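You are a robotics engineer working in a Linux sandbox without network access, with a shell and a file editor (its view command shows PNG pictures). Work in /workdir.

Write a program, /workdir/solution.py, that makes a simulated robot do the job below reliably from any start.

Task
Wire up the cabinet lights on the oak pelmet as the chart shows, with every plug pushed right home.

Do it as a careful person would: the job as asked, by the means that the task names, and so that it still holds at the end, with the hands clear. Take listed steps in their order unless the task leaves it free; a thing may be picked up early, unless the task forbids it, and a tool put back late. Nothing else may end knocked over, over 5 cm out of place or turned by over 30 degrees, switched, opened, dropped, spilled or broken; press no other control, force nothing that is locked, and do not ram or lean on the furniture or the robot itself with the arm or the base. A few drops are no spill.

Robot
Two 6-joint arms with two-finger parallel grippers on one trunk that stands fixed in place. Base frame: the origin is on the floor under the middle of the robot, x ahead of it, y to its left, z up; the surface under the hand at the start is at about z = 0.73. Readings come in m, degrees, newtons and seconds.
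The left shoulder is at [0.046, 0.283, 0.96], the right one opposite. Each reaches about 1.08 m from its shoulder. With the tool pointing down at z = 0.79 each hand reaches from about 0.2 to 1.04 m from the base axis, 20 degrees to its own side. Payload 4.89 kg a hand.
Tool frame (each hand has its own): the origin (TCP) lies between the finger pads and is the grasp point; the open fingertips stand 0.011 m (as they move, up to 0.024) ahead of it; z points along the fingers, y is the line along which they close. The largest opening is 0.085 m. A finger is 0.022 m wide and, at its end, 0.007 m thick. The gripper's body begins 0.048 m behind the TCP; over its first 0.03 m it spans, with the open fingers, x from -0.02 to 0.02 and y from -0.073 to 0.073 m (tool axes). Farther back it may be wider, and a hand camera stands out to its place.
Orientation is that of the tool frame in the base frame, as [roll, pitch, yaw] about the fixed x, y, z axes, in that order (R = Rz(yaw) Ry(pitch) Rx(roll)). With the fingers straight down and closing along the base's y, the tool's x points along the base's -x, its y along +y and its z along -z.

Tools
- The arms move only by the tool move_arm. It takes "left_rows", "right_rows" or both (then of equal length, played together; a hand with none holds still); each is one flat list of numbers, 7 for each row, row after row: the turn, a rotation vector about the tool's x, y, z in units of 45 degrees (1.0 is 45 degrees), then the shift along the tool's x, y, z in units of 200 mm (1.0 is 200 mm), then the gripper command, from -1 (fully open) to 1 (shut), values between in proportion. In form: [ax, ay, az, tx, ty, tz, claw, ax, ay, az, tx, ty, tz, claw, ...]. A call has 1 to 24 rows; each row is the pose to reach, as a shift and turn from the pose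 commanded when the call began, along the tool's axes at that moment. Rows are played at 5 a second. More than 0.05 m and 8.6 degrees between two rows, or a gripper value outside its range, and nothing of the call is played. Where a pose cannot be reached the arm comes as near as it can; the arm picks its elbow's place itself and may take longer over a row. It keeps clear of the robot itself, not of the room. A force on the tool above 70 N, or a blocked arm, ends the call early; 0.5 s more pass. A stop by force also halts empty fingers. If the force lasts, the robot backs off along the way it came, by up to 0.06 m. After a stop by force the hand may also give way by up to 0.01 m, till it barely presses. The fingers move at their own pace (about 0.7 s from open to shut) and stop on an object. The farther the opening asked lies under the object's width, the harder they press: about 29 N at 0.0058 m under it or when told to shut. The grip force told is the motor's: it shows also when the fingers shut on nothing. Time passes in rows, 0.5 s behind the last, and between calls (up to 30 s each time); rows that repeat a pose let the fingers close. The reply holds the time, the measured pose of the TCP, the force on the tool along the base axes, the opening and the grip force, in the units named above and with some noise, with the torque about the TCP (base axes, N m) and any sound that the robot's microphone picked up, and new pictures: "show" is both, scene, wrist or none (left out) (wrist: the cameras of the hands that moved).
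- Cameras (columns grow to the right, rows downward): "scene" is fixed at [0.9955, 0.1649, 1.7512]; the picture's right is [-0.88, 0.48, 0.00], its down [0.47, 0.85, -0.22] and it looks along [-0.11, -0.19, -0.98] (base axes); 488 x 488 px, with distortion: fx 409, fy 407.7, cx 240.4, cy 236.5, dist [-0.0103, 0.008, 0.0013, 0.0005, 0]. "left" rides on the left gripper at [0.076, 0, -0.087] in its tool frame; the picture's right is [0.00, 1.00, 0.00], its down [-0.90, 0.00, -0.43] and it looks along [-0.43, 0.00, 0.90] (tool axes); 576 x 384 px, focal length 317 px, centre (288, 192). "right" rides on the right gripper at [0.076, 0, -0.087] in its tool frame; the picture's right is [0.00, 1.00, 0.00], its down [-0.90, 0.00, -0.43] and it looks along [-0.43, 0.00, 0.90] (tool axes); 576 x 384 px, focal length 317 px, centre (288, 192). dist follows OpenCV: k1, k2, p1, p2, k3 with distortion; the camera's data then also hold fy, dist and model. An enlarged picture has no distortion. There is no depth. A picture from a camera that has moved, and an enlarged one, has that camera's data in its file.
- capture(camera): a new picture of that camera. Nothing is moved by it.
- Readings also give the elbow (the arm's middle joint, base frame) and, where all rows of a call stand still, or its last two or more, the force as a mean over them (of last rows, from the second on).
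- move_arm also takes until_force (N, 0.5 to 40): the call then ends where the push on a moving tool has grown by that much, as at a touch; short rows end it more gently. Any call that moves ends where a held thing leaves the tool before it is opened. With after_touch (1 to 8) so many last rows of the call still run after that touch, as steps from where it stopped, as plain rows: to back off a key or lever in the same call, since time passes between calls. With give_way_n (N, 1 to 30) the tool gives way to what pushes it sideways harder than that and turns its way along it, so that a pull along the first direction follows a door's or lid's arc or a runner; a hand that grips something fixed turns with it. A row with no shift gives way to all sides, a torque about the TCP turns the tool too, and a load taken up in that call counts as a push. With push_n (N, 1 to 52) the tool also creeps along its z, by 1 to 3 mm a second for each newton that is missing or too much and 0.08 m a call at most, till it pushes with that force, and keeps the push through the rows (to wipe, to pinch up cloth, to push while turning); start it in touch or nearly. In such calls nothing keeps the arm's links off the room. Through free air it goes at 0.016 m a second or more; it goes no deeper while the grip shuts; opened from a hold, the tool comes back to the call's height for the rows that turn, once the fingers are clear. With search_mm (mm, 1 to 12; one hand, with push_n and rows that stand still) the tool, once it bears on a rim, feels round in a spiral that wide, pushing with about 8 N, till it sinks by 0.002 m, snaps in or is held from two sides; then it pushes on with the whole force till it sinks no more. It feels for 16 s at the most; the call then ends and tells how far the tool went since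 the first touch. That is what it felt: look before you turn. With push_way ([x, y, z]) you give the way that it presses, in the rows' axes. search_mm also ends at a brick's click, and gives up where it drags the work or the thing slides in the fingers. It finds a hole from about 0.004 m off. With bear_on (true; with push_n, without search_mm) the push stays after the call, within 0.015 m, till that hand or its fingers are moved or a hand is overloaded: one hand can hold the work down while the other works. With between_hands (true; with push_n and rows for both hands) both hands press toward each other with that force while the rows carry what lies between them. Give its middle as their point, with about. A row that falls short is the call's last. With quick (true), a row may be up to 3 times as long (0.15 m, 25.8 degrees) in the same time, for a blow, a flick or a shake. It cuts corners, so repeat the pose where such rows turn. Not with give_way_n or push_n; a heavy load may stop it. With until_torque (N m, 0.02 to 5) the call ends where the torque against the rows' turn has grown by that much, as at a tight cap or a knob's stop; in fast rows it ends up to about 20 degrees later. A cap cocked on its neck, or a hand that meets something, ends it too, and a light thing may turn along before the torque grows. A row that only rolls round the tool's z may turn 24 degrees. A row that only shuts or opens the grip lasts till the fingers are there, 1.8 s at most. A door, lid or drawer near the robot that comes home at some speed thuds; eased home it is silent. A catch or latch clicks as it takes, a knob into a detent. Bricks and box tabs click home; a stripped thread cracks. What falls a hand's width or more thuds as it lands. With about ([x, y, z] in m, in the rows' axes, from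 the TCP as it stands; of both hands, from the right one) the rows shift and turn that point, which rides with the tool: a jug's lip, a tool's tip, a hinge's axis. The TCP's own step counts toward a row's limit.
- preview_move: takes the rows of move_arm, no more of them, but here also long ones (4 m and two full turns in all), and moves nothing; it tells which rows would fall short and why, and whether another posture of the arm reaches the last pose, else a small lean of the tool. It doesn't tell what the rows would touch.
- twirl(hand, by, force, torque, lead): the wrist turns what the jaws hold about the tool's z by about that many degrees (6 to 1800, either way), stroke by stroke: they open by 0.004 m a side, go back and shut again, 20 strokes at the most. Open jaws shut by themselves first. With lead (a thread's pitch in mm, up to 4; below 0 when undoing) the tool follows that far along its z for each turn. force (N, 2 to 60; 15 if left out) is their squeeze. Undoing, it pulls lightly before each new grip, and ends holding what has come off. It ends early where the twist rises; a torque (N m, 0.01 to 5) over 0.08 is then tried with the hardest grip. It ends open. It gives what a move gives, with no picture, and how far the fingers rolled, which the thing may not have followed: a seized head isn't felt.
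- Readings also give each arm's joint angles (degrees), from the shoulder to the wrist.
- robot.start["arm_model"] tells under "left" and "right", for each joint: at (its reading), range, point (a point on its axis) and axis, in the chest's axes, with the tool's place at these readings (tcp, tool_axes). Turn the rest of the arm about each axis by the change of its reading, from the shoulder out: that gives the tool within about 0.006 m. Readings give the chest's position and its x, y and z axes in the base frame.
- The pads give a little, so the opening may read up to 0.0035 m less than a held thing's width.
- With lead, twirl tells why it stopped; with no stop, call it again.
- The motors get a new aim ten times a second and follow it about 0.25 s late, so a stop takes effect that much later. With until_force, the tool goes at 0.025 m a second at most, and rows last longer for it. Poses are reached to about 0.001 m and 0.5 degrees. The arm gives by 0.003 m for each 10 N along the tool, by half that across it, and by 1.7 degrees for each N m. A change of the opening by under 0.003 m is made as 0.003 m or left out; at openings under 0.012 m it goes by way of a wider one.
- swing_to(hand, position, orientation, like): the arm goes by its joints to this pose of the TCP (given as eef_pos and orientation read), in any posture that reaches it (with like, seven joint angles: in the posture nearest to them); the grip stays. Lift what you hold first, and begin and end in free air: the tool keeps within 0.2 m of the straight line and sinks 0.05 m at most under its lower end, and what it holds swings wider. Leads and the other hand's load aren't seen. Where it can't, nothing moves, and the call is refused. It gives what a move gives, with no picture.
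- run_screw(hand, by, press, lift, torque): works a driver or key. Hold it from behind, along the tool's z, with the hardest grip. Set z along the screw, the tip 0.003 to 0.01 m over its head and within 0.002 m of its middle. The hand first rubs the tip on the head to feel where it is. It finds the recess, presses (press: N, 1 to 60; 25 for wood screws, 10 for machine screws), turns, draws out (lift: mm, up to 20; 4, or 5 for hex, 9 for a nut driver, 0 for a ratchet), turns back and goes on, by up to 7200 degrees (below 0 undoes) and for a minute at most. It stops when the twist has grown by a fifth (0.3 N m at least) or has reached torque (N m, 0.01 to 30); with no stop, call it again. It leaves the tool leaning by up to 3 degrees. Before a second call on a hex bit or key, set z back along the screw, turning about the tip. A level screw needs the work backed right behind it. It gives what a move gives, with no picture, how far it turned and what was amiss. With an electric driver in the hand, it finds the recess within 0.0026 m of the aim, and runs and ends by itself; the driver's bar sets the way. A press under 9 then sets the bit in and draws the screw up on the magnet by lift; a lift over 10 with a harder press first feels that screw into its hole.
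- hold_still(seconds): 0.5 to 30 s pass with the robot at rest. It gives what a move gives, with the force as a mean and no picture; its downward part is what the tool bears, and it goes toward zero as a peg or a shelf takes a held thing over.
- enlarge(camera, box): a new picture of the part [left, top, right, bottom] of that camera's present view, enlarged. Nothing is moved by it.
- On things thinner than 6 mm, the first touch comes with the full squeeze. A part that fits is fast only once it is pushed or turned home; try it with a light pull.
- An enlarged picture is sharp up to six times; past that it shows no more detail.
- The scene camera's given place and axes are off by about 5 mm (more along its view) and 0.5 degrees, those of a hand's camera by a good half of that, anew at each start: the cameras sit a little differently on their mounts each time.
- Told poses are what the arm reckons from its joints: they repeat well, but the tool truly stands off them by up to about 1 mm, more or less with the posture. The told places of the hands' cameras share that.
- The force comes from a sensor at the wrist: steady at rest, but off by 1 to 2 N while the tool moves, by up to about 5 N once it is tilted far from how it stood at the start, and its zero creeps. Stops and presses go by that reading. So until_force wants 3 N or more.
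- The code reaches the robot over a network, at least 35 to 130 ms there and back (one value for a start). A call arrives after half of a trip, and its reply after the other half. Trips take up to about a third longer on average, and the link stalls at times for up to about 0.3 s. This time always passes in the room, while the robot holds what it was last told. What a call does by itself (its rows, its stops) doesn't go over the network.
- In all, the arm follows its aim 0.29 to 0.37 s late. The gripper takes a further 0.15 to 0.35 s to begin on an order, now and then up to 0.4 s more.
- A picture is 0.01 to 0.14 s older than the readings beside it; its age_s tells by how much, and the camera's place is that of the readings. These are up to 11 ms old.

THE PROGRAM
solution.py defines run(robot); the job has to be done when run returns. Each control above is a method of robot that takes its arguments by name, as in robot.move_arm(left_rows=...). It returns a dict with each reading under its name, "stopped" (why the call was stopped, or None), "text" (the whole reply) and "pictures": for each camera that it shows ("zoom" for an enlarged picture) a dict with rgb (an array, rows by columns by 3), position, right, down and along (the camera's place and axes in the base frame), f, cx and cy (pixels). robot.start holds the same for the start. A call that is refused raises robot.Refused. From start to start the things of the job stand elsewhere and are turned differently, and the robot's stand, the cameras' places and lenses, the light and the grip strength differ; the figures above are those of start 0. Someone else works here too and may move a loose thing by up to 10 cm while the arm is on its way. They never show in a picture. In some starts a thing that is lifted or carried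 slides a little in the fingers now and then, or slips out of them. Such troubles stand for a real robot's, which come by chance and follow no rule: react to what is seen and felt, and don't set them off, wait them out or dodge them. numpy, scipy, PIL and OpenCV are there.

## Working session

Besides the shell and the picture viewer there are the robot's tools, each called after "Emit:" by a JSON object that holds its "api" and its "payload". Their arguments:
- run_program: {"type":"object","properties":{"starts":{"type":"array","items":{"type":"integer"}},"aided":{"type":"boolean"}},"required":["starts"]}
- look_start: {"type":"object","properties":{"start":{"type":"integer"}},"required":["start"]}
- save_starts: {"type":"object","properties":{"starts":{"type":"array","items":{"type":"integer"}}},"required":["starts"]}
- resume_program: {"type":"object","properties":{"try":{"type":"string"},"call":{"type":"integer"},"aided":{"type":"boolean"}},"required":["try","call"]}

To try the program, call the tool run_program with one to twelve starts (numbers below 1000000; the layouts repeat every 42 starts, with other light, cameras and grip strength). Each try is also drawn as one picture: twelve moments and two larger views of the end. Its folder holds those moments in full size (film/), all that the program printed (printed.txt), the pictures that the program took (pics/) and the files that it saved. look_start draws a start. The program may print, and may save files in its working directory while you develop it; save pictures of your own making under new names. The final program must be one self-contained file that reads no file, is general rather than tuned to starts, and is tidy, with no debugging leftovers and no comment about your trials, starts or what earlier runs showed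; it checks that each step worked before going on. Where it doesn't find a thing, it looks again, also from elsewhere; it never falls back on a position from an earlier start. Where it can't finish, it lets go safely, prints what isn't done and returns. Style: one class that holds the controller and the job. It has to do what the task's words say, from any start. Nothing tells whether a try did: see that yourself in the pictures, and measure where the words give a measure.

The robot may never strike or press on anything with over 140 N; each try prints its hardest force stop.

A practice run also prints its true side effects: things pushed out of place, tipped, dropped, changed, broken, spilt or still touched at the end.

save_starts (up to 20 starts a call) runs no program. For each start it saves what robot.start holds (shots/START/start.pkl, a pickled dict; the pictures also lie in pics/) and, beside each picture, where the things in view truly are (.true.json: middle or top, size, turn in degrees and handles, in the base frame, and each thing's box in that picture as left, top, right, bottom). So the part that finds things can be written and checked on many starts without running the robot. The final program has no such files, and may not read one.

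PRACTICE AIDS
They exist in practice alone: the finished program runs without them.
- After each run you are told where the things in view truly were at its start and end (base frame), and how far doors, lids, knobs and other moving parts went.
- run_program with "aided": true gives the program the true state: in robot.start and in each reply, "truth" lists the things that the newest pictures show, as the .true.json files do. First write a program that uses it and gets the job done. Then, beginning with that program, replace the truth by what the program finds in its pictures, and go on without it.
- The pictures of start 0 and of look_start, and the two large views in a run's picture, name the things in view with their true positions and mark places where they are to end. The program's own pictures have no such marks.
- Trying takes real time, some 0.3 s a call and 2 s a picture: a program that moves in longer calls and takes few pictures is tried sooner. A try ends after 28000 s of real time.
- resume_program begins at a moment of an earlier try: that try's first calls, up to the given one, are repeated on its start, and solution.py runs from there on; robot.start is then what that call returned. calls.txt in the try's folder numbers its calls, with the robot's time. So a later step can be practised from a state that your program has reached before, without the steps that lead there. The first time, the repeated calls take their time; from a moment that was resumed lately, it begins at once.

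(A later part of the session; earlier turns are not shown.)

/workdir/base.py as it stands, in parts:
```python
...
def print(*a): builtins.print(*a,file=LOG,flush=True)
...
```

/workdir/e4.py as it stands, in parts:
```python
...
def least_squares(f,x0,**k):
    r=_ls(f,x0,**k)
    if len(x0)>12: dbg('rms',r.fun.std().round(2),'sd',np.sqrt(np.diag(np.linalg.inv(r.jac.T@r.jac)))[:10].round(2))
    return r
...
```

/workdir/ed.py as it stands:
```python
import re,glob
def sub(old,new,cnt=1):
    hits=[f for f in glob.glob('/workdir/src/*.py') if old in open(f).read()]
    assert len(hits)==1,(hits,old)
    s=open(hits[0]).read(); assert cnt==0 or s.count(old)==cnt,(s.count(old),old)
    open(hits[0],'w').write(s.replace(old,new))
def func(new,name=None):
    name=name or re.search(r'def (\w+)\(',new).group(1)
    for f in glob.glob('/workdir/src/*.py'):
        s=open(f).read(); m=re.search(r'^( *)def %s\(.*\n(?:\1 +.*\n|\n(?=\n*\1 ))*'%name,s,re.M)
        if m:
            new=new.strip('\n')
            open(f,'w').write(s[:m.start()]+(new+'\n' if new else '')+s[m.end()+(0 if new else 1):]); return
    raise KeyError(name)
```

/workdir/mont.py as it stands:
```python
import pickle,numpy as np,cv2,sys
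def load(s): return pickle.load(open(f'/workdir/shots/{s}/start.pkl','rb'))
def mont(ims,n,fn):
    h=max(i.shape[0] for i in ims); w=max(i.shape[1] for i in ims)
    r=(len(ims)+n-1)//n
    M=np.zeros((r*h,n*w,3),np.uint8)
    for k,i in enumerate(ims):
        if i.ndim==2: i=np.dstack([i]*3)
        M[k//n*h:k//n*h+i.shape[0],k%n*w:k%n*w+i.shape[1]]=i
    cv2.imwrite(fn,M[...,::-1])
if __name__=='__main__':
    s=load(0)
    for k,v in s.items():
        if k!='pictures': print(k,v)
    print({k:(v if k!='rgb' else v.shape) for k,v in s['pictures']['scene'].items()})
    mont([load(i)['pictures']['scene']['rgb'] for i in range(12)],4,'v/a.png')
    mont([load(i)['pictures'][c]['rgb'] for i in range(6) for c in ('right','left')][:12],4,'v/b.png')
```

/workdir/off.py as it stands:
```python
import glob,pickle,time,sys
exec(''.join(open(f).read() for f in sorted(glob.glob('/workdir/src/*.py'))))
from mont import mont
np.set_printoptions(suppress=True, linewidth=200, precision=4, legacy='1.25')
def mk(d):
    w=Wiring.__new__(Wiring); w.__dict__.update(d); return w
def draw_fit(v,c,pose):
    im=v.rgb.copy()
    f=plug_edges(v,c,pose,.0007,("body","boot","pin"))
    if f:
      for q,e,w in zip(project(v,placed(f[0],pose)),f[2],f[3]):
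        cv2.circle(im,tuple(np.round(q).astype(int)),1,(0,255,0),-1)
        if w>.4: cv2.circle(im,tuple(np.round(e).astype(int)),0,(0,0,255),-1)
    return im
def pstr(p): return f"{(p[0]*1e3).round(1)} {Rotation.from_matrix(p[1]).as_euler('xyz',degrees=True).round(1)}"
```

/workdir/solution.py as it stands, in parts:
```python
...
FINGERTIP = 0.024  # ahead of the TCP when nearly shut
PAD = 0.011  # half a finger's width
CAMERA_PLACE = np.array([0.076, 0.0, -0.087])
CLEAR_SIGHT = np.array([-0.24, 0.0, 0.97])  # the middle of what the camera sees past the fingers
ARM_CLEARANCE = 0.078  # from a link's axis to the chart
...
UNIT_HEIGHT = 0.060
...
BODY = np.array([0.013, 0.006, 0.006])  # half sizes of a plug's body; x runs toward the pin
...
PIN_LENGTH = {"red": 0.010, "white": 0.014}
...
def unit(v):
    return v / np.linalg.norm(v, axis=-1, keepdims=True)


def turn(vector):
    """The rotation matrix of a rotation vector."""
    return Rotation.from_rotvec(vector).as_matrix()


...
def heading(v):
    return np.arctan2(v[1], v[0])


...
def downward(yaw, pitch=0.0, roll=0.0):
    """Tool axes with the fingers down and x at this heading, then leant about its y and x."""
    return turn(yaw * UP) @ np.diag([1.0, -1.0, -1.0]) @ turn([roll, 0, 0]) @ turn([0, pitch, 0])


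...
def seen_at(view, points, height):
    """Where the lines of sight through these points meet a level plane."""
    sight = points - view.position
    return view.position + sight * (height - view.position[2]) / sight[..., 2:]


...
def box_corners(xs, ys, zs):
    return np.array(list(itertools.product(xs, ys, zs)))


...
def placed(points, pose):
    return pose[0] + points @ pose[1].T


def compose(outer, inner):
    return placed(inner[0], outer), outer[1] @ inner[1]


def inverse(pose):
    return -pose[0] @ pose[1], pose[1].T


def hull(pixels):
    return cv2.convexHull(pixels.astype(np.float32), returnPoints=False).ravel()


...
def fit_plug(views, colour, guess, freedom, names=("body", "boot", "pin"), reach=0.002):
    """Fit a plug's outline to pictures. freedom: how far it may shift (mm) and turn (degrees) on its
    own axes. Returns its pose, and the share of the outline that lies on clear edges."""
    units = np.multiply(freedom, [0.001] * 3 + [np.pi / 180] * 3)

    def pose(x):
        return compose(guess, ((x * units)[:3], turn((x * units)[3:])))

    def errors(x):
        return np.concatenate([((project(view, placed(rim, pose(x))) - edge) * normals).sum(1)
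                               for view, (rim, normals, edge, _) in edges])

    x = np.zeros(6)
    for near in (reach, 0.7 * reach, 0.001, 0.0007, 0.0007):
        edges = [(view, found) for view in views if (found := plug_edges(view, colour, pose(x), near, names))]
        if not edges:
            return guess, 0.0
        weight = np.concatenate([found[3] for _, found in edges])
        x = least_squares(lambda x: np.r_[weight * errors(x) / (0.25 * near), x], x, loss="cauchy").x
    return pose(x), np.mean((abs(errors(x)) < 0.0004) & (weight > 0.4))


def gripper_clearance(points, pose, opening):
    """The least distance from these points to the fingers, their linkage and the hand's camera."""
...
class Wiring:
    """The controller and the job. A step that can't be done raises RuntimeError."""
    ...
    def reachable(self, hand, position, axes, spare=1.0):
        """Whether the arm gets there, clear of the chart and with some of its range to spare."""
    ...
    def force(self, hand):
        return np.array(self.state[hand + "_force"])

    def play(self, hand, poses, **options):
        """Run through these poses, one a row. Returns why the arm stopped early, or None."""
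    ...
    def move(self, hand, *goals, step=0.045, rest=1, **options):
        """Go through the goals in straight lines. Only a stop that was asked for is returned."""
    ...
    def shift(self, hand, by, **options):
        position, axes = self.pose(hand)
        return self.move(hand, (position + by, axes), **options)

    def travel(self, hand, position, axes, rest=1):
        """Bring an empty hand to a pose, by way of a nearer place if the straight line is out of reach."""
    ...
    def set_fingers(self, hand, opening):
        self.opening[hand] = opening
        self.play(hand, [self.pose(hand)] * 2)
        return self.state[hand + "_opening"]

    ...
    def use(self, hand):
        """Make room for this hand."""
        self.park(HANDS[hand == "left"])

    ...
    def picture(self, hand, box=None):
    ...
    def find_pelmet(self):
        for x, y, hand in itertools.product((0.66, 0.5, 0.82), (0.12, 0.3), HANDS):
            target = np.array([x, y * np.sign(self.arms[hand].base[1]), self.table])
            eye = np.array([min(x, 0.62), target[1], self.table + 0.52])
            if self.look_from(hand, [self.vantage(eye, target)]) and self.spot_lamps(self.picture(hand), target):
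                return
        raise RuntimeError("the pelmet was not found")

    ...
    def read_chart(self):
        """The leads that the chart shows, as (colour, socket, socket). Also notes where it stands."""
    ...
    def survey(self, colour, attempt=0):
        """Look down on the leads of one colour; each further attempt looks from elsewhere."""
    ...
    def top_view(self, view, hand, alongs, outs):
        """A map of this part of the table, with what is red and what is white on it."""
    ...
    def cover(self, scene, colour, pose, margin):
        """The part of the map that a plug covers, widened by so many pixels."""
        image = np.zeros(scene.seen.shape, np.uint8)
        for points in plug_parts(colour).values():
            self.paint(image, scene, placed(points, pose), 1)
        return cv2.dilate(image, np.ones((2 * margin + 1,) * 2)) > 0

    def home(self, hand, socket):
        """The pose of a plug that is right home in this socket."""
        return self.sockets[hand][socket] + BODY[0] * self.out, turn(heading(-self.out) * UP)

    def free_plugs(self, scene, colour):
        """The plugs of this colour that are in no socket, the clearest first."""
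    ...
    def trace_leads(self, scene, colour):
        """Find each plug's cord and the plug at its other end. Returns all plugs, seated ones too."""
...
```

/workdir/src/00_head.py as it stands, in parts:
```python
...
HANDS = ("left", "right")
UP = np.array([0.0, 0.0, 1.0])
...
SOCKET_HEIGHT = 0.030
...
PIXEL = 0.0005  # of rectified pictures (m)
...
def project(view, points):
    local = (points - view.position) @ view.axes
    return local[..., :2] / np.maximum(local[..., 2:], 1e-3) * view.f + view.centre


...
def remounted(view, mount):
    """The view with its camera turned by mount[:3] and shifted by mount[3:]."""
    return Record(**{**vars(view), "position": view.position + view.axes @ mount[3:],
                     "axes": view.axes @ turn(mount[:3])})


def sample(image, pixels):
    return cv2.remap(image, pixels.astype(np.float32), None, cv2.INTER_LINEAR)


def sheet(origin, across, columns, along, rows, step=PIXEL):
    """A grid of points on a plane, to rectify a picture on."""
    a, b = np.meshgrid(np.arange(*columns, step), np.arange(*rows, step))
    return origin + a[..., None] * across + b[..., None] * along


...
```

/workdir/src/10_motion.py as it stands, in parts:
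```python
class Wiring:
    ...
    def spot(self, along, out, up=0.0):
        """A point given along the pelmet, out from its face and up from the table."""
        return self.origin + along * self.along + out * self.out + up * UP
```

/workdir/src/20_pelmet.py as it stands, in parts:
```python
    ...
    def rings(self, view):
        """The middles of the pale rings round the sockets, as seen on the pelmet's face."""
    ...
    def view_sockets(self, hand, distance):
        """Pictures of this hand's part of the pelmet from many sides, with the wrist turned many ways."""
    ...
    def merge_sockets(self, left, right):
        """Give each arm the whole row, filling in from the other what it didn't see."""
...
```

Emit:
{"api": "run_program", "payload": {"starts": [36,17,0,7,21,6]}}

```text
start 36: the program ran to its end; ended at 64 s after 91 calls; force stops 0; side effects: none; picture: runs/009_start36/film.png
truly, at the start (base frame, m): red supply lead middle [0.446, 0.286, 0.733]; red supply plug middle [0.472, 0.194, 0.736], turned -155.0 degrees; red supply plug middle [0.509, 0.215, 0.736], turned -61.0 degrees; red supply lead middle [0.626, 0.222, 0.733]; red supply plug middle [0.612, 0.127, 0.736], turned -78.0 degrees; red supply plug middle [0.654, 0.131, 0.736], turned -99.0 degrees; white lamp lead middle [0.509, 0.175, 0.732]; white lamp plug middle [0.489, 0.042, 0.736], turned -70.0 degrees; white lamp plug middle [0.531, 0.043, 0.736], turned -91.0 degrees; white lamp lead middle [0.639, -0.252, 0.734]; white lamp plug middle [0.547, -0.156, 0.736], turned -60.0 degrees; white lamp plug middle [0.582, -0.128, 0.736], turned -54.0 degrees; white lamp lead middle [0.617, -0.233, 0.732]; white lamp plug middle [0.639, -0.1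, 0.736], turned 82.0 degrees; white lamp plug middle [0.679, -0.113, 0.736], turned -73.0 degrees
truly, at the end (base frame, m): red supply lead middle [0.446, 0.286, 0.733]; red supply plug middle [0.472, 0.194, 0.736], turned -155.0 degrees; red supply lead middle [0.626, 0.222, 0.733]; red supply plug middle [0.612, 0.127, 0.736], turned -78.0 degrees; red supply plug middle [0.654, 0.131, 0.736], turned -99.0 degrees; white lamp lead middle [0.639, -0.252, 0.734]; white lamp plug middle [0.547, -0.156, 0.736], turned -60.0 degrees; white lamp plug middle [0.582, -0.128, 0.736], turned -54.0 degrees; white lamp lead middle [0.617, -0.233, 0.732]; white lamp plug middle [0.639, -0.1, 0.736], turned 82.0 degrees; white lamp plug middle [0.679, -0.113, 0.736], turned -73.0 degrees; wiring chart middle [0.975, 0.064, 0.863], turned -91.0 degrees

start 17: the program ran to its end; ended at 58 s after 88 calls; force stops 0; side effects: none; picture: runs/009_start17/film.png
truly, at the start (base frame, m): red supply lead middle [0.513, 0.378, 0.733]; red supply plug middle [0.551, 0.291, 0.736], turned -46.0 degrees; red supply plug middle [0.585, 0.316, 0.736], turned -67.0 degrees; red supply lead middle [0.704, 0.212, 0.733]; red supply plug middle [0.659, 0.132, 0.736], turned -103.0 degrees; red supply plug middle [0.697, 0.114, 0.736], turned 111.0 degrees; white lamp lead middle [0.469, 0.115, 0.732]; white lamp plug middle [0.5, -0.016, 0.736], turned -59.0 degrees; white lamp plug middle [0.539, 0.0, 0.736], turned -69.0 degrees; white lamp lead middle [0.542, -0.329, 0.732]; white lamp plug middle [0.55, -0.195, 0.736], turned -97.0 degrees; white lamp plug middle [0.591, -0.204, 0.736], turned -101.0 degrees; white lamp lead middle [0.63, -0.092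, 0.732]; white lamp plug middle [0.643, 0.042, 0.736], turned -99.0 degrees; white lamp plug middle [0.684, 0.032, 0.736], turned -103.0 degrees; oak oil bottle middle [0.563, 0.573, 0.783], turned -90.0 degrees
truly, at the end (base frame, m): red supply lead middle [0.513, 0.378, 0.733]; red supply plug middle [0.551, 0.291, 0.736], turned -46.0 degrees; red supply plug middle [0.585, 0.316, 0.736], turned -67.0 degrees; red supply lead middle [0.704, 0.212, 0.733]; red supply plug middle [0.659, 0.132, 0.736], turned -103.0 degrees; red supply plug middle [0.697, 0.114, 0.736], turned 111.0 degrees; white lamp lead middle [0.469, 0.115, 0.732]; white lamp plug middle [0.5, -0.016, 0.736], turned -59.0 degrees; white lamp plug middle [0.539, 0.0, 0.736], turned -69.0 degrees; white lamp lead middle [0.542, -0.329, 0.732]; white lamp plug middle [0.55, -0.195, 0.736], turned -97.0 degrees; white lamp plug middle [0.591, -0.204, 0.736], turned -101.0 degrees; white lamp lead middle [0.63, -0.092, 0.732]; white lamp plug middle [0.643, 0.042, 0.736], turned -99.0 degrees; white lamp plug middle [0.684, 0.032, 0.736], turned -103.0 degrees; wiring chart middle [0.976, -0.071, 0.863], turned -92.0 degrees

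start 0: the program ran to its end; ended at 62 s after 90 calls; force stops 0; side effects: none; picture: runs/009_start0/film.png
truly, at the start (base frame, m): red supply lead middle [0.905, -0.305, 0.733]; red supply plug middle [0.879, -0.213, 0.736], turned 126.0 degrees; red supply plug middle [0.842, -0.233, 0.736], turned 105.0 degrees; red supply lead middle [0.699, -0.248, 0.733]; red supply plug middle [0.753, -0.174, 0.736], turned 74.0 degrees; red supply plug middle [0.718, -0.152, 0.736], turned -77.0 degrees; white lamp lead middle [0.837, -0.136, 0.732]; white lamp plug middle [0.904, -0.019, 0.736], turned 68.0 degrees; white lamp plug middle [0.865, -0.006, 0.736], turned 72.0 degrees; white lamp lead middle [0.838, 0.239, 0.734]; white lamp plug middle [0.906, 0.122, 0.736], turned 149.0 degrees; white lamp plug middle [0.868, 0.11, 0.736], turned -68.0 degrees; white lamp lead middle [0.785, 0.114, 0.734]; white lamp plug middle [0.769, -0.019, 0.736], turned -28.0 degrees; white lamp plug middle [0.728, -0.009, 0.736], turned 2.0 degrees; wiring chart middle [0.42, 0.072, 0.863], turned 90.0 degrees
truly, at the end (base frame, m): red supply lead middle [0.905, -0.305, 0.733]; red supply plug middle [0.879, -0.213, 0.736], turned 126.0 degrees; red supply plug middle [0.842, -0.233, 0.736], turned 105.0 degrees; red supply lead middle [0.699, -0.248, 0.733]; red supply plug middle [0.753, -0.174, 0.736], turned 74.0 degrees; red supply plug middle [0.718, -0.152, 0.736], turned -77.0 degrees; white lamp lead middle [0.837, -0.136, 0.732]; white lamp plug middle [0.904, -0.019, 0.736], turned 68.0 degrees; white lamp plug middle [0.865, -0.006, 0.736], turned 72.0 degrees; white lamp lead middle [0.838, 0.239, 0.734]; white lamp plug middle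 [0.906, 0.122, 0.736], turned 149.0 degrees; white lamp plug middle [0.868, 0.11, 0.736], turned -68.0 degrees; white lamp lead middle [0.785, 0.114, 0.734]; white lamp plug middle [0.769, -0.019, 0.736], turned -28.0 degrees; white lamp plug middle [0.728, -0.009, 0.736], turned 2.0 degrees; wiring chart middle [0.42, 0.072, 0.863], turned 90.0 degrees

start 7: the program ran to its end; ended at 62 s after 90 calls; force stops 0; side effects: none; picture: runs/009_start7/film.png
truly, at the start (base frame, m): red supply lead middle [0.672, -0.355, 0.733]; red supply plug middle [0.743, -0.291, 0.736], turned 62.0 degrees; red supply plug middle [0.709, -0.267, 0.736], turned 41.0 degrees; red supply lead middle [0.738, -0.148, 0.733]; red supply plug middle [0.789, -0.068, 0.736], turned 78.0 degrees; red supply plug middle [0.749, -0.054, 0.736], turned 58.0 degrees; white lamp lead middle [0.921, -0.096, 0.732]; white lamp plug middle [0.903, 0.037, 0.736], turned 115.0 degrees; white lamp plug middle [0.863, 0.025, 0.736], turned 106.0 degrees; white lamp lead middle [0.808, 0.419, 0.733]; white lamp plug middle [0.849, 0.291, 0.736], turned -175.0 degrees; white lamp plug middle [0.812, 0.285, 0.736], turned 95.0 degrees; white lamp lead middle [0.768, 0.299, 0.732]; white lamp plug middle [0.769, 0.165, 0.736], turned -177.0 degrees; white lamp plug middle [0.728, 0.17, 0.736], turned 81.0 degrees; wiring chart middle [0.426, 0.025, 0.863], turned 93.0 degrees
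truly, at the end (base frame, m): red supply plug middle [0.743, -0.291, 0.736], turned 62.0 degrees; red supply lead middle [0.738, -0.148, 0.733]; red supply plug middle [0.789, -0.068, 0.736], turned 78.0 degrees; red supply plug middle [0.749, -0.054, 0.736], turned 58.0 degrees; white lamp lead middle [0.921, -0.096, 0.732]; white lamp plug middle [0.903, 0.037, 0.736], turned 115.0 degrees; white lamp plug middle [0.863, 0.025, 0.736], turned 106.0 degrees; white lamp lead middle [0.808, 0.419, 0.733]; white lamp plug middle [0.849, 0.291, 0.736], turned -175.0 degrees; white lamp plug middle [0.812, 0.285, 0.736], turned 95.0 degrees; white lamp lead middle [0.768, 0.299, 0.732]; white lamp plug middle [0.769, 0.165, 0.736], turned -177.0 degrees; white lamp plug middle [0.728, 0.17, 0.736], turned 81.0 degrees; wiring chart middle [0.426, 0.025, 0.863], turned 93.0 degrees; oak oil bottle middle [0.837, -0.523, 0.783], turned 90.0 degrees

start 21: the program ran to its end; ended at 76 s after 96 calls; force stops 0; side effects: none; picture: runs/009_start21/film.png
truly, at the start (base frame, m): red supply lead middle [0.812, -0.247, 0.733]; red supply plug middle [0.856, -0.161, 0.736], turned -104.0 degrees; red supply plug middle [0.813, -0.153, 0.737], turned 74.0 degrees; red supply lead middle [0.77, -0.222, 0.734]; red supply plug middle [0.756, -0.128, 0.736], turned 5.0 degrees; red supply plug middle [0.716, -0.144, 0.736], turned -3.0 degrees; white lamp lead middle [0.848, -0.065, 0.733]; white lamp plug middle [0.86, 0.03, 0.736], turned 77.0 degrees; white lamp plug middle [0.827, 0.055, 0.736], turned 99.0 degrees; white lamp lead middle [0.935, 0.319, 0.732]; white lamp plug middle [0.888, 0.193, 0.736], turned 67.0 degrees; white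 lamp plug middle [0.851, 0.214, 0.736], turned 62.0 degrees; white lamp lead middle [0.808, 0.281, 0.732]; white lamp plug middle [0.758, 0.156, 0.736], turned 65.0 degrees; white lamp plug middle [0.722, 0.177, 0.736], turned 61.0 degrees; wiring chart middle [0.43, 0.15, 0.863], turned 88.0 degrees
truly, at the end (base frame, m): red supply lead middle [0.812, -0.247, 0.733]; red supply plug middle [0.856, -0.161, 0.736], turned -104.0 degrees; red supply lead middle [0.77, -0.222, 0.734]; red supply plug middle [0.756, -0.128, 0.736], turned 5.0 degrees; red supply plug middle [0.716, -0.144, 0.736], turned -3.0 degrees; white lamp lead middle [0.848, -0.065, 0.733]; white lamp plug middle [0.86, 0.03, 0.736], turned 77.0 degrees; white lamp plug middle [0.827, 0.055, 0.736], turned 99.0 degrees; white lamp lead middle [0.935, 0.319, 0.732]; white lamp plug middle [0.888, 0.193, 0.736], turned 67.0 degrees; white lamp plug middle [0.851, 0.214, 0.736], turned 62.0 degrees; white lamp lead middle [0.808, 0.281, 0.732]; white lamp plug middle [0.758, 0.156, 0.736], turned 65.0 degrees; white lamp plug middle [0.722, 0.177, 0.736], turned 61.0 degrees; wiring chart middle [0.43, 0.15, 0.863], turned 88.0 degrees; oak oil bottle middle [0.837, -0.523, 0.783], turned 90.0 degrees

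start 6: the program ran to its end; ended at 66 s after 90 calls; force stops 0; side effects: none; picture: runs/009_start6/film.png
truly, at the start (base frame, m): red supply lead middle [0.923, -0.248, 0.733]; red supply plug middle [0.905, -0.155, 0.736], turned 122.0 degrees; red supply plug middle [0.867, -0.172, 0.736], turned 101.0 degrees; red supply lead middle [0.77, -0.147, 0.733]; red supply plug middle [0.787, -0.053, 0.736], turned 99.0 degrees; red supply plug middle [0.745, -0.055, 0.736], turned 79.0 degrees; white lamp lead middle [0.78, -0.089, 0.733]; white lamp plug middle [0.809, 0.039, 0.736], turned 54.0 degrees; white lamp plug middle [0.767, 0.046, 0.736], turned 92.0 degrees; white lamp lead middle [0.813, 0.324, 0.732]; white lamp plug middle [0.81, 0.189, 0.736], turned 86.0 degrees; white lamp plug middle [0.769, 0.196, 0.736], turned 81.0 degrees; white lamp lead middle [0.642, 0.076, 0.732]; white lamp plug middle [0.693, -0.035, 0.736], turned 111.0 degrees; white lamp plug middle [0.659, -0.06, 0.736], turned 178.0 degrees; wiring chart middle [0.4, -0.023, 0.863], turned 92.0 degrees
truly, at the end (base frame, m): red supply lead middle [0.923, -0.248, 0.733]; red supply plug middle [0.905, -0.155, 0.736], turned 122.0 degrees; red supply plug middle [0.867, -0.172, 0.736], turned 101.0 degrees; red supply lead middle [0.77, -0.147, 0.733]; red supply plug middle [0.787, -0.053, 0.736], turned 99.0 degrees; red supply plug middle [0.745, -0.055, 0.736], turned 79.0 degrees; white lamp lead middle [0.78, -0.089, 0.733]; white lamp plug middle [0.809, 0.039, 0.736], turned 54.0 degrees; white lamp plug middle [0.767, 0.046, 0.736], turned 92.0 degrees; white lamp lead middle [0.813, 0.324, 0.732]; white lamp plug middle [0.81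, 0.189, 0.736], turned 86.0 degrees; white lamp plug middle [0.769, 0.196, 0.736], turned 81.0 degrees; white lamp lead middle [0.642, 0.076, 0.732]; white lamp plug middle [0.693, -0.035, 0.736], turned 111.0 degrees; white lamp plug middle [0.659, -0.06, 0.736], turned 178.0 degrees; wiring chart middle [0.4, -0.023, 0.863], turned 92.0 degrees
```

```bash
cd /workdir && cat runs/009_start*/out.txt | cut -c1-250; cat > a9.py <<'E'
from off import *
ims=[]
for s in (36,17,0,7,21,6):
    D,d=pickle.load(open(f'runs/009_start{s}/log.pkl','rb')); w=mk(d)
    for h in D:
        n=[]
        for v in D[h]:
            r=w.rings(v); n.append(len(r))
            if s==int(sys.argv[1]):
                grid = sheet(w.spot(0, 0, SOCKET_HEIGHT), w.along, (-0.3, 0.35), UP, (-0.02, 0.02))
                im=sample(v.rgb,project(v,grid))
                for p in r: cv2.circle(im,(int((p-grid[0,0])@w.along/PIXEL),int((p-grid[0,0])[2]/PIXEL)),19,(255,0,0))
                ims.append(im[::-1])
        print(s,h,n)
mont(ims,1,'v/a.png')
E
python a9.py 36
```

```text
[ 0.6621 -0.0308  0.73  ] [0.0064 1.     0.    ] 4.6
[('red', 0, 1), ('red', 2, 3), ('white', 4, 8), ('white', 5, 9), ('white', 6, 7)] (array([ 0.3662, -0.0287,  0.994 ]), array([0.0076, 1.    , 0.    ])) 8.8
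left 6 33.6
right 6 61.9
[0.733  0.0325 0.73  ] [ 0. -1.  0.] 5.0
[('red', 0, 1), ('red', 2, 3), ('white', 4, 8), ('white', 5, 9), ('white', 6, 7)] (array([1.0317, 0.028 , 0.9944]), array([-0.0293, -0.9996,  0.    ])) 10.1
left 6 32.0
right 6 56.8
[0.659  0.0225 0.73  ] [0. 1. 0.] 16.5
[('red', 0, 1), ('red', 2, 3), ('white', 4, 8), ('white', 5, 9), ('white', 6, 7)] (array([0.3663, 0.0309, 0.9938]), array([0.0546, 0.9985, 0.    ])) 21.2
left 6 46.9
right 6 75.8
[0.7337 0.0258 0.73  ] [-0.0128 -0.9999  0.    ] 11.1
[('red', 0, 1), ('red', 2, 3), ('white', 4, 8), ('white', 5, 9), ('white', 6, 7)] (array([1.0255, 0.0207, 0.994 ]), array([-0.0213, -0.9998,  0.    ])) 16.1
right 6 38.0
left 6 63.0
[ 0.6122 -0.0336  0.73  ] [0.0064 1.     0.    ] 4.0
[('red', 0, 1), ('red', 2, 3), ('white', 4, 8), ('white', 5, 9), ('white', 6, 7)] (array([ 0.3468, -0.0406,  0.9939]), array([-0.0503,  0.9987,  0.    ])) 8.8
left 6 35.2
right 6 65.0
[0.6639 0.0227 0.73  ] [-0.0065  1.      0.    ] 4.8
[('red', 0, 1), ('red', 2, 3), ('white', 4, 8), ('white', 5, 9), ('white', 6, 7)] (array([0.3733, 0.0142, 0.9942]), array([-0.0496,  0.9988,  0.    ])) 9.6
left 6 34.2
right 6 61.8
36 right [4, 7, 3, 8, 7, 7]
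36 left [6, 8, 7, 5, 5, 4]
17 left [8, 8, 7, 5, 8, 6]
17 right [4, 7, 3, 8, 7, 7]
0 left [7, 8, 6, 4, 3, 7]
0 right [8, 5, 6, 6, 7, 8]
7 left [7, 8, 6, 4, 3, 7]
7 right [5, 5, 6, 4, 7, 8]
21 left [6, 8, 6, 4, 3, 0]
21 right [4, 5, 6, 5, 7, 7]
6 left [7, 8, 7, 3, 3, 6]
6 right [3, 4, 2, 8, 7, 7]
```

View /workdir/v/a.png

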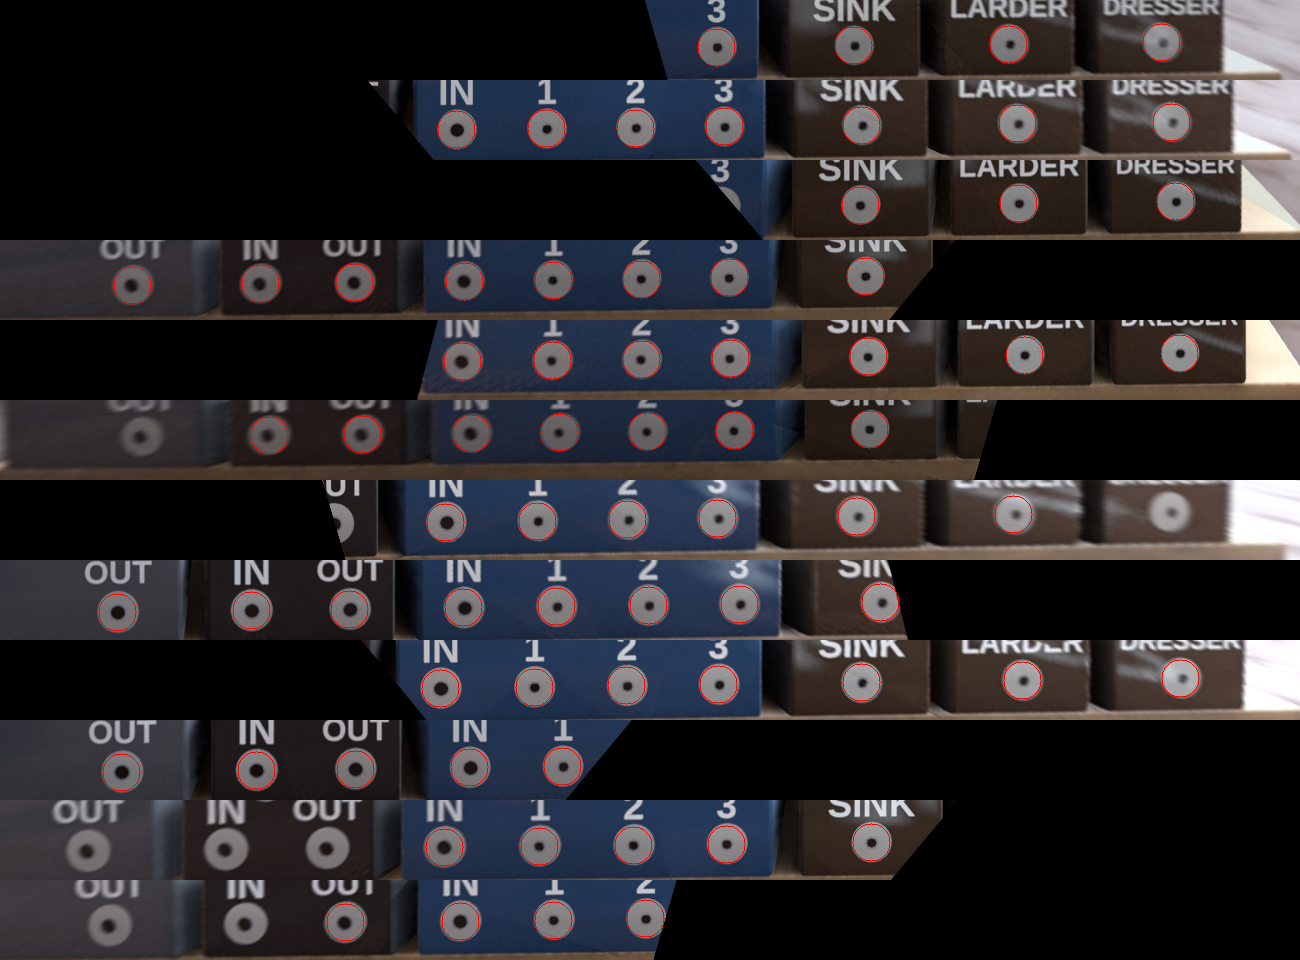

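```bash
cd /workdir && python - <<'E'
from ed import *
func('''
    def adjust(self, hand, views):
        """Find the camera's mounting together with the straight row of sockets that it saw."""
        sightings = [Record(view=view, station=(point - self.origin) @ self.along, pixel=project(mounted, point))
                     for view in views for mounted in [remounted(view, self.mount[hand])]
                     for point in self.rings(mounted)]
        if len(sightings) < 12:
            return np.empty((0, 3))
        sightings.sort(key=lambda s: s.station)
        stations = np.array([s.station for s in sightings])
        labels = np.r_[0, np.cumsum(np.diff(stations) > 0.018)]
        guess = ndimage.median(stations, labels, np.unique(labels))

        def row(x):
            along = (guess + x[10:])[:, None]
            return self.spot(along, x[6] + x[7] * along, SOCKET_HEIGHT + x[8] + x[9] * along)

        def misfit(x):  # x in mrad and mm
            places = row(x / 1000)
            errors = [project(remounted(s.view, x[:6] / 1000), places[k]) - s.pixel for s, k in zip(sightings, labels)]
            return np.r_[np.ravel(errors) / 0.4, x[:6] / [5, 5, 5, 3, 3, 7]]

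        fit = least_squares(misfit, np.zeros(10 + len(guess)), loss="soft_l1")
        agreeing = abs(fit.fun[:-6]).reshape(-1, 2).max(1) < 6
        self.mount[hand] = fit.x[:6] / 1000
        return row(fit.x / 1000)[np.bincount(labels, agreeing) > 1]
''')
func('''
    def find_sockets(self):
        views = {hand: [] for hand in HANDS}
        for distance in (0.23, 0.26, 0.21):
            for hand in sorted(HANDS, key=lambda hand: hand in self.parked):
                self.mount[hand] = np.zeros(6)
                views[hand] += self.view_sockets(hand, distance)
            for _ in range(2):
                complete = self.merge_sockets(*(self.adjust(hand, views[hand]) for hand in HANDS))
            if complete:
                return
        raise RuntimeError("the sockets were not found")
''')
E
cat > a9.py <<'E'
from off import *
for s in (36,17,0,7,21,6):
    D,d=pickle.load(open(f'runs/009_start{s}/log.pkl','rb')); w=mk(d)
    t=time.time()
    for _ in range(2):
        R=[w.adjust(h,D[h]) for h in HANDS]; ok=w.merge_sockets(*R)
    print(s,[len(r) for r in R],ok,round(time.time()-t,1),w.origin)
    for h,r in zip(HANDS,R):
        q=(r-w.origin)@np.array([w.along,w.out,UP]).T*1e3
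        print('  ',h,(w.mount[h]*1e3).round(1),q[:,0].round(1),q[[0,-1],1].round(1),(r[[0,-1],2]*1e3).round(1))
E
python a9.py
```

```text
36 [9, 9] True 3.8 [0.7347 0.0258 0.73  ]
   left [ 2.6 -1.4  0.8  0.5  1.8 12.1] [-234.2 -172.3 -126.3  -72.5  -28.3   15.7   59.6  128.6  207.7] [0.1 0.1] [760.7 760. ]
   right [-2.5  1.9  0.5  2.7  1.3  1.7] [-172.1 -126.1  -72.2  -28.1   15.9   59.9  128.9  207.9  287.1] [-0.1 -0.1] [759.7 759.4]
17 [10, 10] True 3.6 [0.7351 0.0325 0.7304]
   left [ 1.2  2.9 -2.6 -0.1  1.7 -0.5] [-227.8 -165.9 -119.9  -66.1  -21.9   22.2   66.3  135.5  215.1  294.6] [-0.2 -0.2] [761.2 759.9]
   right [ 1.9 -6.6 -2.  -0.5  3.4 -0.2] [-227.7 -165.8 -119.8  -66.1  -22.    21.9   65.9  134.9  213.8  292.8] [-0.4  0.8] [760.4 759.8]
0 [8, 8] True 2.5 [ 0.6652 -0.0308  0.7305]
   left [ 1.1  2.6 -2.8 -0.8  0.   1.4] [-121.8  -67.6  -23.4   20.6   64.7  133.7  212.6  291.5] [-0.5 -0.2] [760.8 761.3]
   right [ 2.6  0.8  1.  -1.6 -0.2 -7.2] [-229.9 -168.  -121.9  -68.1  -23.9   20.2   64.2  133.3] [0.6 0. ] [760.1 760. ]
7 [8, 8] True 2.2 [0.6647 0.0227 0.7304]
   left [-2.8 -1.3 -3.1 -1.7 -0.5 -2.9] [-124.5  -70.7  -26.5   17.6   61.6  130.6  209.5  288.5] [ 0.1 -0.1] [760.3 761.1]
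   right [ 2.6 -5.5 -0.2 -2.8 -1.1  4.5] [-233.1 -171.  -124.9  -71.   -26.8   17.1   61.2  130.2] [-0.2  0.2] [759.7 760.3]
21 [8, 8] True 2.9 [0.6651 0.0225 0.7299]
   left [-1.4  0.3 -2.1 -0.3  2.7  6.3] [-125.   -71.   -26.7   17.4   61.4  130.5  209.4  288.3] [ 0.  -0.2] [760.5 760.6]
   right [ 5.9 -1.2 -5.2  0.4  2.9  2.5] [-232.4 -170.3 -124.2  -70.3  -26.3   17.6   61.5  130.1] [-0.   0.3] [758.8 759.9]
6 [9, 10] True 3.8 [ 0.6148 -0.0336  0.7301]
   left [3.5 3.6 1.8 2.5 2.8 0.6] [-164.2 -118.1  -64.2  -19.9   24.1   68.1  137.1  215.9  294.7] [-0.3 -0. ] [759.7 761.2]
   right [ 2.5 -5.  -3.1  0.2  3.1  3.8] [-226.6 -164.6 -118.5  -64.6  -20.5   23.4   67.3  136.2  215.1  293.9] [ 0.6 -0.5] [759.8 759.7]
```

```bash
cd /workdir && cat > src/40_handling.py <<'E'
    # ---------------------------------------------------------------- taking a plug

    def fixtures(self, hand, point):
        """Points on the pelmet and on the seated plugs, near this point."""
        row = (self.sockets[hand] - self.origin) @ self.along
        profile = [(0.004, 0.004), (0.004, 0.014), *((0, up) for up in np.linspace(0.02, UNIT_HEIGHT, 6)), (-0.025, 0.068)]
        clouds = [self.spot(np.arange(row[0] - 0.1, row[-1] + 0.07, 0.005)[:, None], out, up) for out, up in profile]
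        shell = box_corners(np.linspace(-BODY[0], BODY[0], 7), *np.outer(BODY[1:], [-1, 1]))
        stub = box_corners(-BODY[0] - np.linspace(0, 0.02, 6), *np.outer([0.003, 0.003], [-1, 1]))
        clouds += [placed(np.vstack([shell, stub]), self.home(hand, socket)) for socket in self.seated]
        points = np.vstack(clouds)
        return points[np.linalg.norm(points - point, axis=1) < 0.14]

    def clutter(self, scene, plug):
        """Points on top of the other cords and plugs that lie round this plug."""
        mask = (scene.masks["red"] | scene.masks["white"]) & ~self.cover(scene, plug.colour, plug.pose, 3)
        stout = cv2.morphologyEx(mask.astype(np.uint8), cv2.MORPH_OPEN, cv2.getStructuringElement(2, (19, 19)))
        near = np.linalg.norm(scene.grid[::3, ::3] - plug.pose[0], axis=2) < 0.06
        cords, plugs = (scene.grid[::3, ::3][near & part[::3, ::3]] for part in (mask & (stout == 0), stout > 0))
        cords = cords[abs((cords - plug.pose[0]) @ plug.pose[1][:, 1]) > BODY[1]]
        return cords, seen_at(scene.view, plugs, self.table + 2 * BODY[2])

    def grips(self, scene, plug, hand):
        """The ways in which this hand can take the plug, the cheapest first."""
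        fixtures = self.fixtures(hand, plug.pose[0])
        cords, plugs = self.clutter(scene, plug)
        pin = plug.pose[1][:, 0]
        frame = turn(heading(pin) * UP) @ turn([0, -np.arcsin(pin[2]), 0])
        grips = []
        for yaw, lean, roll in itertools.product((0, np.pi), (0, 10, 20), (0, -6, 6, -12, 12)):
            axes = frame @ turn(np.radians([roll, 0, 0])) @ turn(np.radians([0, -lean, 0])) @ downward(yaw)
            if not self.reachable(hand, plug.pose[0] - FINGERTIP * axes[:, 2], axes):
                continue
            ways = []
            for opening, back, floor in itertools.product((0.026, 0.019), (0.006, 0.003, 0.01), (0.0014, 0.0045)):
                position = plug.pose[0] - back * pin - 0.005 * UP - FINGERTIP * axes[:, 2]
                tips = box_corners((-PAD, PAD), np.array([-1, 1]) * (opening / 2 + 0.006), [FINGERTIP])
                raised = max(self.table + floor - placed(tips, (position, axes))[:, 2].min(), 0)
                tool = position + raised * UP, axes
                room = gripper_clearance(fixtures, tool, opening)
                if room < 0.002 or raised > 0.0055:
                    continue
                x, y, z = placed(cords, inverse(tool)).T
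                under = (abs(x) < PAD + 0.001) & (abs(y) < opening / 2 + 0.009)
                cost = (lean / 10 + (roll / 6) ** 2 + 400 * raised + 250 * abs(back - 0.006) + (opening < 0.02)
                        + 1000 * max(0.006 - room, 0) + 0.03 * under.sum() + 0.3 * (z[under] < FINGERTIP).sum()
                        + 3000 * max(0.002 - gripper_clearance(plugs, tool, opening), 0))
                ways.append(Record(cost=cost, hand=hand, tool=tool, opening=opening))
            grips += sorted(ways, key=lambda grip: grip.cost)[:1]
        for grip in grips:
            grip.hold = squared(compose(inverse(grip.tool), (plug.pose[0], frame)))
        return sorted(grips, key=lambda grip: grip.cost)

    def suits(self, grip, goal):
        """Whether a plug taken like this can be brought to that pose."""
        position, axes = compose(goal, inverse(grip.hold))
        return (self.reachable(grip.hand, position, axes) and self.reachable(grip.hand, position + 0.05 * self.out, axes)
                and gripper_clearance(self.fixtures(grip.hand, position), (position, axes), 0.02) > 0.0015)

    def best_grip(self, scene, plug, hand, goal):
        for grip in self.grips(scene, plug, hand):
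            if self.suits(grip, goal):
                return grip
        raise RuntimeError("there is no room to take the plug")

    def close_up(self, hand, point, zoom):
        """An enlarged picture round this point."""
        x, y, z = (placed(point, inverse(self.pose(hand))) - CAMERA_PLACE) @ CAMERA_AXES
        size = CAMERA_SIZE // zoom
        corner = np.clip(CAMERA_FOCUS * np.array([x, y]) / z + (CAMERA_SIZE - size) / 2, 0, CAMERA_SIZE - size)
        return self.picture(hand, np.r_[corner, corner + size].astype(int).tolist())

    def take(self, plug, grip, goal):
        """Look closely at the plug and grip it. Returns its pose in the hand."""
        hand, colour = grip.hand, plug.colour
        axes = grip.tool[1]
        eye = plug.pose[0] + 0.035 * axes[:, 0] - 0.2 * axes[:, 2]
        self.use(hand)
        self.opening[hand] = 0.04
        self.travel(hand, eye - axes @ CAMERA_PLACE, axes, rest=2)
        along, out = (plug.pose[0] - self.origin) @ np.transpose([self.along, self.out])
        views = [self.close_up(hand, plug.pose[0], 2)]
        scene = self.top_view(views[0], hand, (along - 0.09, along + 0.09), (out - 0.09, out + 0.09))
        same = [other for other in self.free_plugs(scene, colour)
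                if np.linalg.norm(other.pose[0] - plug.pose[0]) < 0.015 and other.pose[1][:, 0] @ plug.pose[1][:, 0] > 0.8]
        if not same:
            raise RuntimeError("the plug is not where it was seen")
        plug = same[0]
        plug.pose, _ = fit_plug(views, colour, plug.pose, [3, 3, 2, 3, 5, 8])
        grip = self.best_grip(scene, plug, hand, goal)
        self.opening[hand] = grip.opening
        position, axes = grip.tool
        self.move(hand, (position + 0.07 * UP, axes), (position + 0.025 * UP, axes), step=0.025, rest=2)
        views.append(self.close_up(hand, plug.pose[0], 3))
        plug.pose, share = fit_plug(views, colour, plug.pose, [4, 4, 6, 5, 15, 8])
        if share < 0.4:
            raise RuntimeError("the plug is not where it was seen")
        grip = self.best_grip(scene, plug, hand, goal)
        self.opening[hand] = grip.opening
        position, axes = grip.tool
        self.move(hand, (position + 0.018 * UP, axes), grip.tool, step=0.003, until_force=4)
        if np.linalg.norm(self.pose(hand)[0] - position) > 0.004:
            raise RuntimeError("something is in the fingers' way")
        if abs(self.set_fingers(hand, 0.0) - 2 * BODY[1]) > 0.0015:
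            raise RuntimeError("the fingers did not shut on the plug alone")
        return squared(compose(inverse(self.pose(hand)), plug.pose))

    def held(self, hand, colour, hold):
        """Where the plug now lies in the hand."""
        if abs(self.state[hand + "_opening"] - 2 * BODY[1]) > 0.0015:
            raise RuntimeError("the plug slipped out of the fingers")
        guess = compose(self.pose(hand), hold)
        pose, share = fit_plug([self.close_up(hand, guess[0], 3)], colour, guess, [2, 0.5, 1, 1, 3, 1])
        return compose(inverse(self.pose(hand)), pose)

    # ---------------------------------------------------------------- plugging in

    def bring(self, hand, colour, hold, socket):
        """Carry the plug to just before the socket. Returns its pose in the hand."""
        position, axes = compose(self.home(hand, socket), inverse(hold))
        start = self.pose(hand)
        lifted = np.r_[start[0][:2], position[2] + 0.025], start[1]
        self.move(hand, lifted, (position + 0.045 * self.out + 0.025 * UP, axes), step=0.015, rest=2)
        hold = self.held(hand, colour, hold)
        position, axes = compose(self.home(hand, socket), inverse(hold))
        before = position + (PIN_LENGTH[colour] + 0.003) * self.out
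        self.move(hand, (before + 0.01 * self.out, axes), (before, axes), step=0.01)
        return hold

E
python - <<'E'
from ed import *
sub('''CLEAR_SIGHT =''','''CAMERA_AXES = np.array([[0.0, -0.903, -0.43], [1.0, 0.0, 0.0], [0.0, -0.43, 0.903]])
CAMERA_SIZE = np.array([576, 384])
CAMERA_FOCUS = 317
CLEAR_SIGHT =''')
sub('''def hull(pixels):''','''def squared(hold):
    """A plug's pose in the tool's frame once the pads have centred it and lie flat on its sides."""
    pin = unit(hold[1][:, 0] * [1, 0, 1])
    side = np.array([0, -np.sign(pin[0]), 0])
    return hold[0] * [1, 0, 1], np.transpose([pin, side, np.cross(pin, side)])


def hull(pixels):''')
sub('''        x = least_squares(lambda x: np.r_[weight * errors(x) / (0.25 * near), x], x, loss="cauchy").x
''','''        x = least_squares(lambda x: np.r_[0.5 * weight * np.arctan(errors(x) / (0.3 * near)), x], x).x
''')
E
cat > dev_head.py <<'E'

import pickle, time, builtins, traceback
LOG = open('out.txt', 'w')
np.set_printoptions(suppress=True, linewidth=200, precision=4, legacy='1.25')
def dbg(*a): builtins.print(*a, file=LOG, flush=True)
def pstr(p): return f"{(p[0]*1e3).round(1)} {Rotation.from_matrix(p[1]).as_euler('xyz',degrees=True).round(1)}"
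KEEP=[]
_fit=fit_plug
def fit_plug(views,colour,guess,*a,**k):
    r=_fit(views,colour,guess,*a,**k); KEEP.append(('fit',list(views),colour,guess,a,k,r))
    dbg('  fit',len(KEEP)-1,len(views),pstr(r[0]),round(r[1],2),'| tool',pstr(compose(inverse(views[-1].tool),r[0])))
    return r
class Spy:
    def __init__(s,r): s.r=r; s.start=r.start; s.Refused=r.Refused; s.n=0
    def __getattr__(s,name):
        def f(**k):
            s.n+=1
            o=getattr(s.r,name)(**k)
            if name=='move_arm':
                h='left' if 'left_rows' in k else 'right'
                opt={a:b for a,b in k.items() if 'rows' not in a and a not in('push_way','about')}
                extra={a:b for a,b in o.items() if not a.startswith(('left','right','chest')) and a not in('time','text','pictures','stopped','truth')}
                if o['stopped'] or extra or VERB[0]: dbg('   #',s.n,o['time'],h,opt,(o['stopped'] or '')[:75],o[h+'_eef_pos'],o[h+'_orientation'],o[h+'_force'],o[h+'_opening'],extra)
            return o
        return f
VERB=[0]
def dump(w): pickle.dump((KEEP,{k:v for k,v in vars(w).items() if k not in('robot','state')}),open('log.pkl','wb'))
E
cat > e6.py <<'E'
def run(robot):
    w=Wiring(Spy(robot))
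    try:
        w.find_pelmet(); w.leads=w.read_chart(); w.find_sockets(); dbg(w.origin,w.along,w.sockets['right'][[0,3,6,9]])
        for n,(colour,socket) in enumerate((('red',1),('red',0),('white',6),('white',7))):
            scene=w.survey(colour); plugs=w.trace_leads(scene,colour); KEEP.append(('survey',scene.view,scene.hand,colour,dict(w.seated)))
            for p in plugs: dbg(' plug',pstr(p.pose),p.socket,p.mate and [q is p.mate for q in plugs].index(True),round(p.strain),round(p.certainty,0))
            cands=[p.mate for p in plugs if p.socket is not None] or scene.plugs
            opts=[(g.cost+10*np.linalg.norm(p.pose[0]-w.sockets[h][socket])+10*np.linalg.norm(p.pose[0]-w.arms[h].base),p,g) for p in cands for h in HANDS for g in w.grips(scene,p,h)[:8] if w.suits(g,w.home(h,socket))]
            c,p,g=min(opts,key=lambda o:o[0]); h=g.hand; dbg('take',c,pstr(p.pose),h,pstr(g.tool),w.state['time'])
            hold=w.take(p,g,w.home(h,socket)); dbg('hold',pstr(hold)); w.held(h,colour,hold)
            _held=w.held; w.held=lambda *a:(_held(*a),hold)[1]
            w.bring(h,colour,hold,socket); del w.held
            def rel(): return pstr(compose(inverse(w.home(h,socket)),compose(w.pose(h),hold)))
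            position,axes=compose(w.home(h,socket),inverse(hold))
            for _ in range(3):
                dbg(rel()); w.move(h,(position+(PIN_LENGTH[colour]+.002)*w.out,axes))
            dbg('call',w.robot.n,rel())
            if n%2:
                tip=placed(np.array([BODY[0]+PIN_LENGTH[colour],0,0]),hold)
                w.play(h,[w.pose(h)]*3,push_n=12,search_mm=4,push_way=hold[1][:,0].tolist(),about=tip.tolist()); dbg(rel())
            for k in range(26):
                w.shift(h,-.001*w.out,rest=2); f=w.force(h)@w.home(h,socket)[1]; dbg(k,rel(),f.round(1),w.state[h+'_opening'])
                if f[0]<-46: break
            w.shift(h,-f[0]*.00015*w.out); dbg(rel(),w.force(h))
            w.set_fingers(h,.024); w.shift(h,.08*UP,step=.02)
            w.seated[socket]=colour
            hp=w.home(h,socket)
            w.move(h,(hp[0]+.17*UP+.005*w.out-axes@CAMERA_PLACE,axes),rest=2)
            r=fit_plug([w.close_up(h,hp[0],4)],colour,hp,[5,1,1,3,3,3],('body','boot')); dbg('gap',pstr(compose(inverse(hp),r[0])))
    except Exception: dbg(traceback.format_exc())
    dump(w)
E
cat src/*.py dev_head.py e6.py > solution.py
```

```text
(no output)
```

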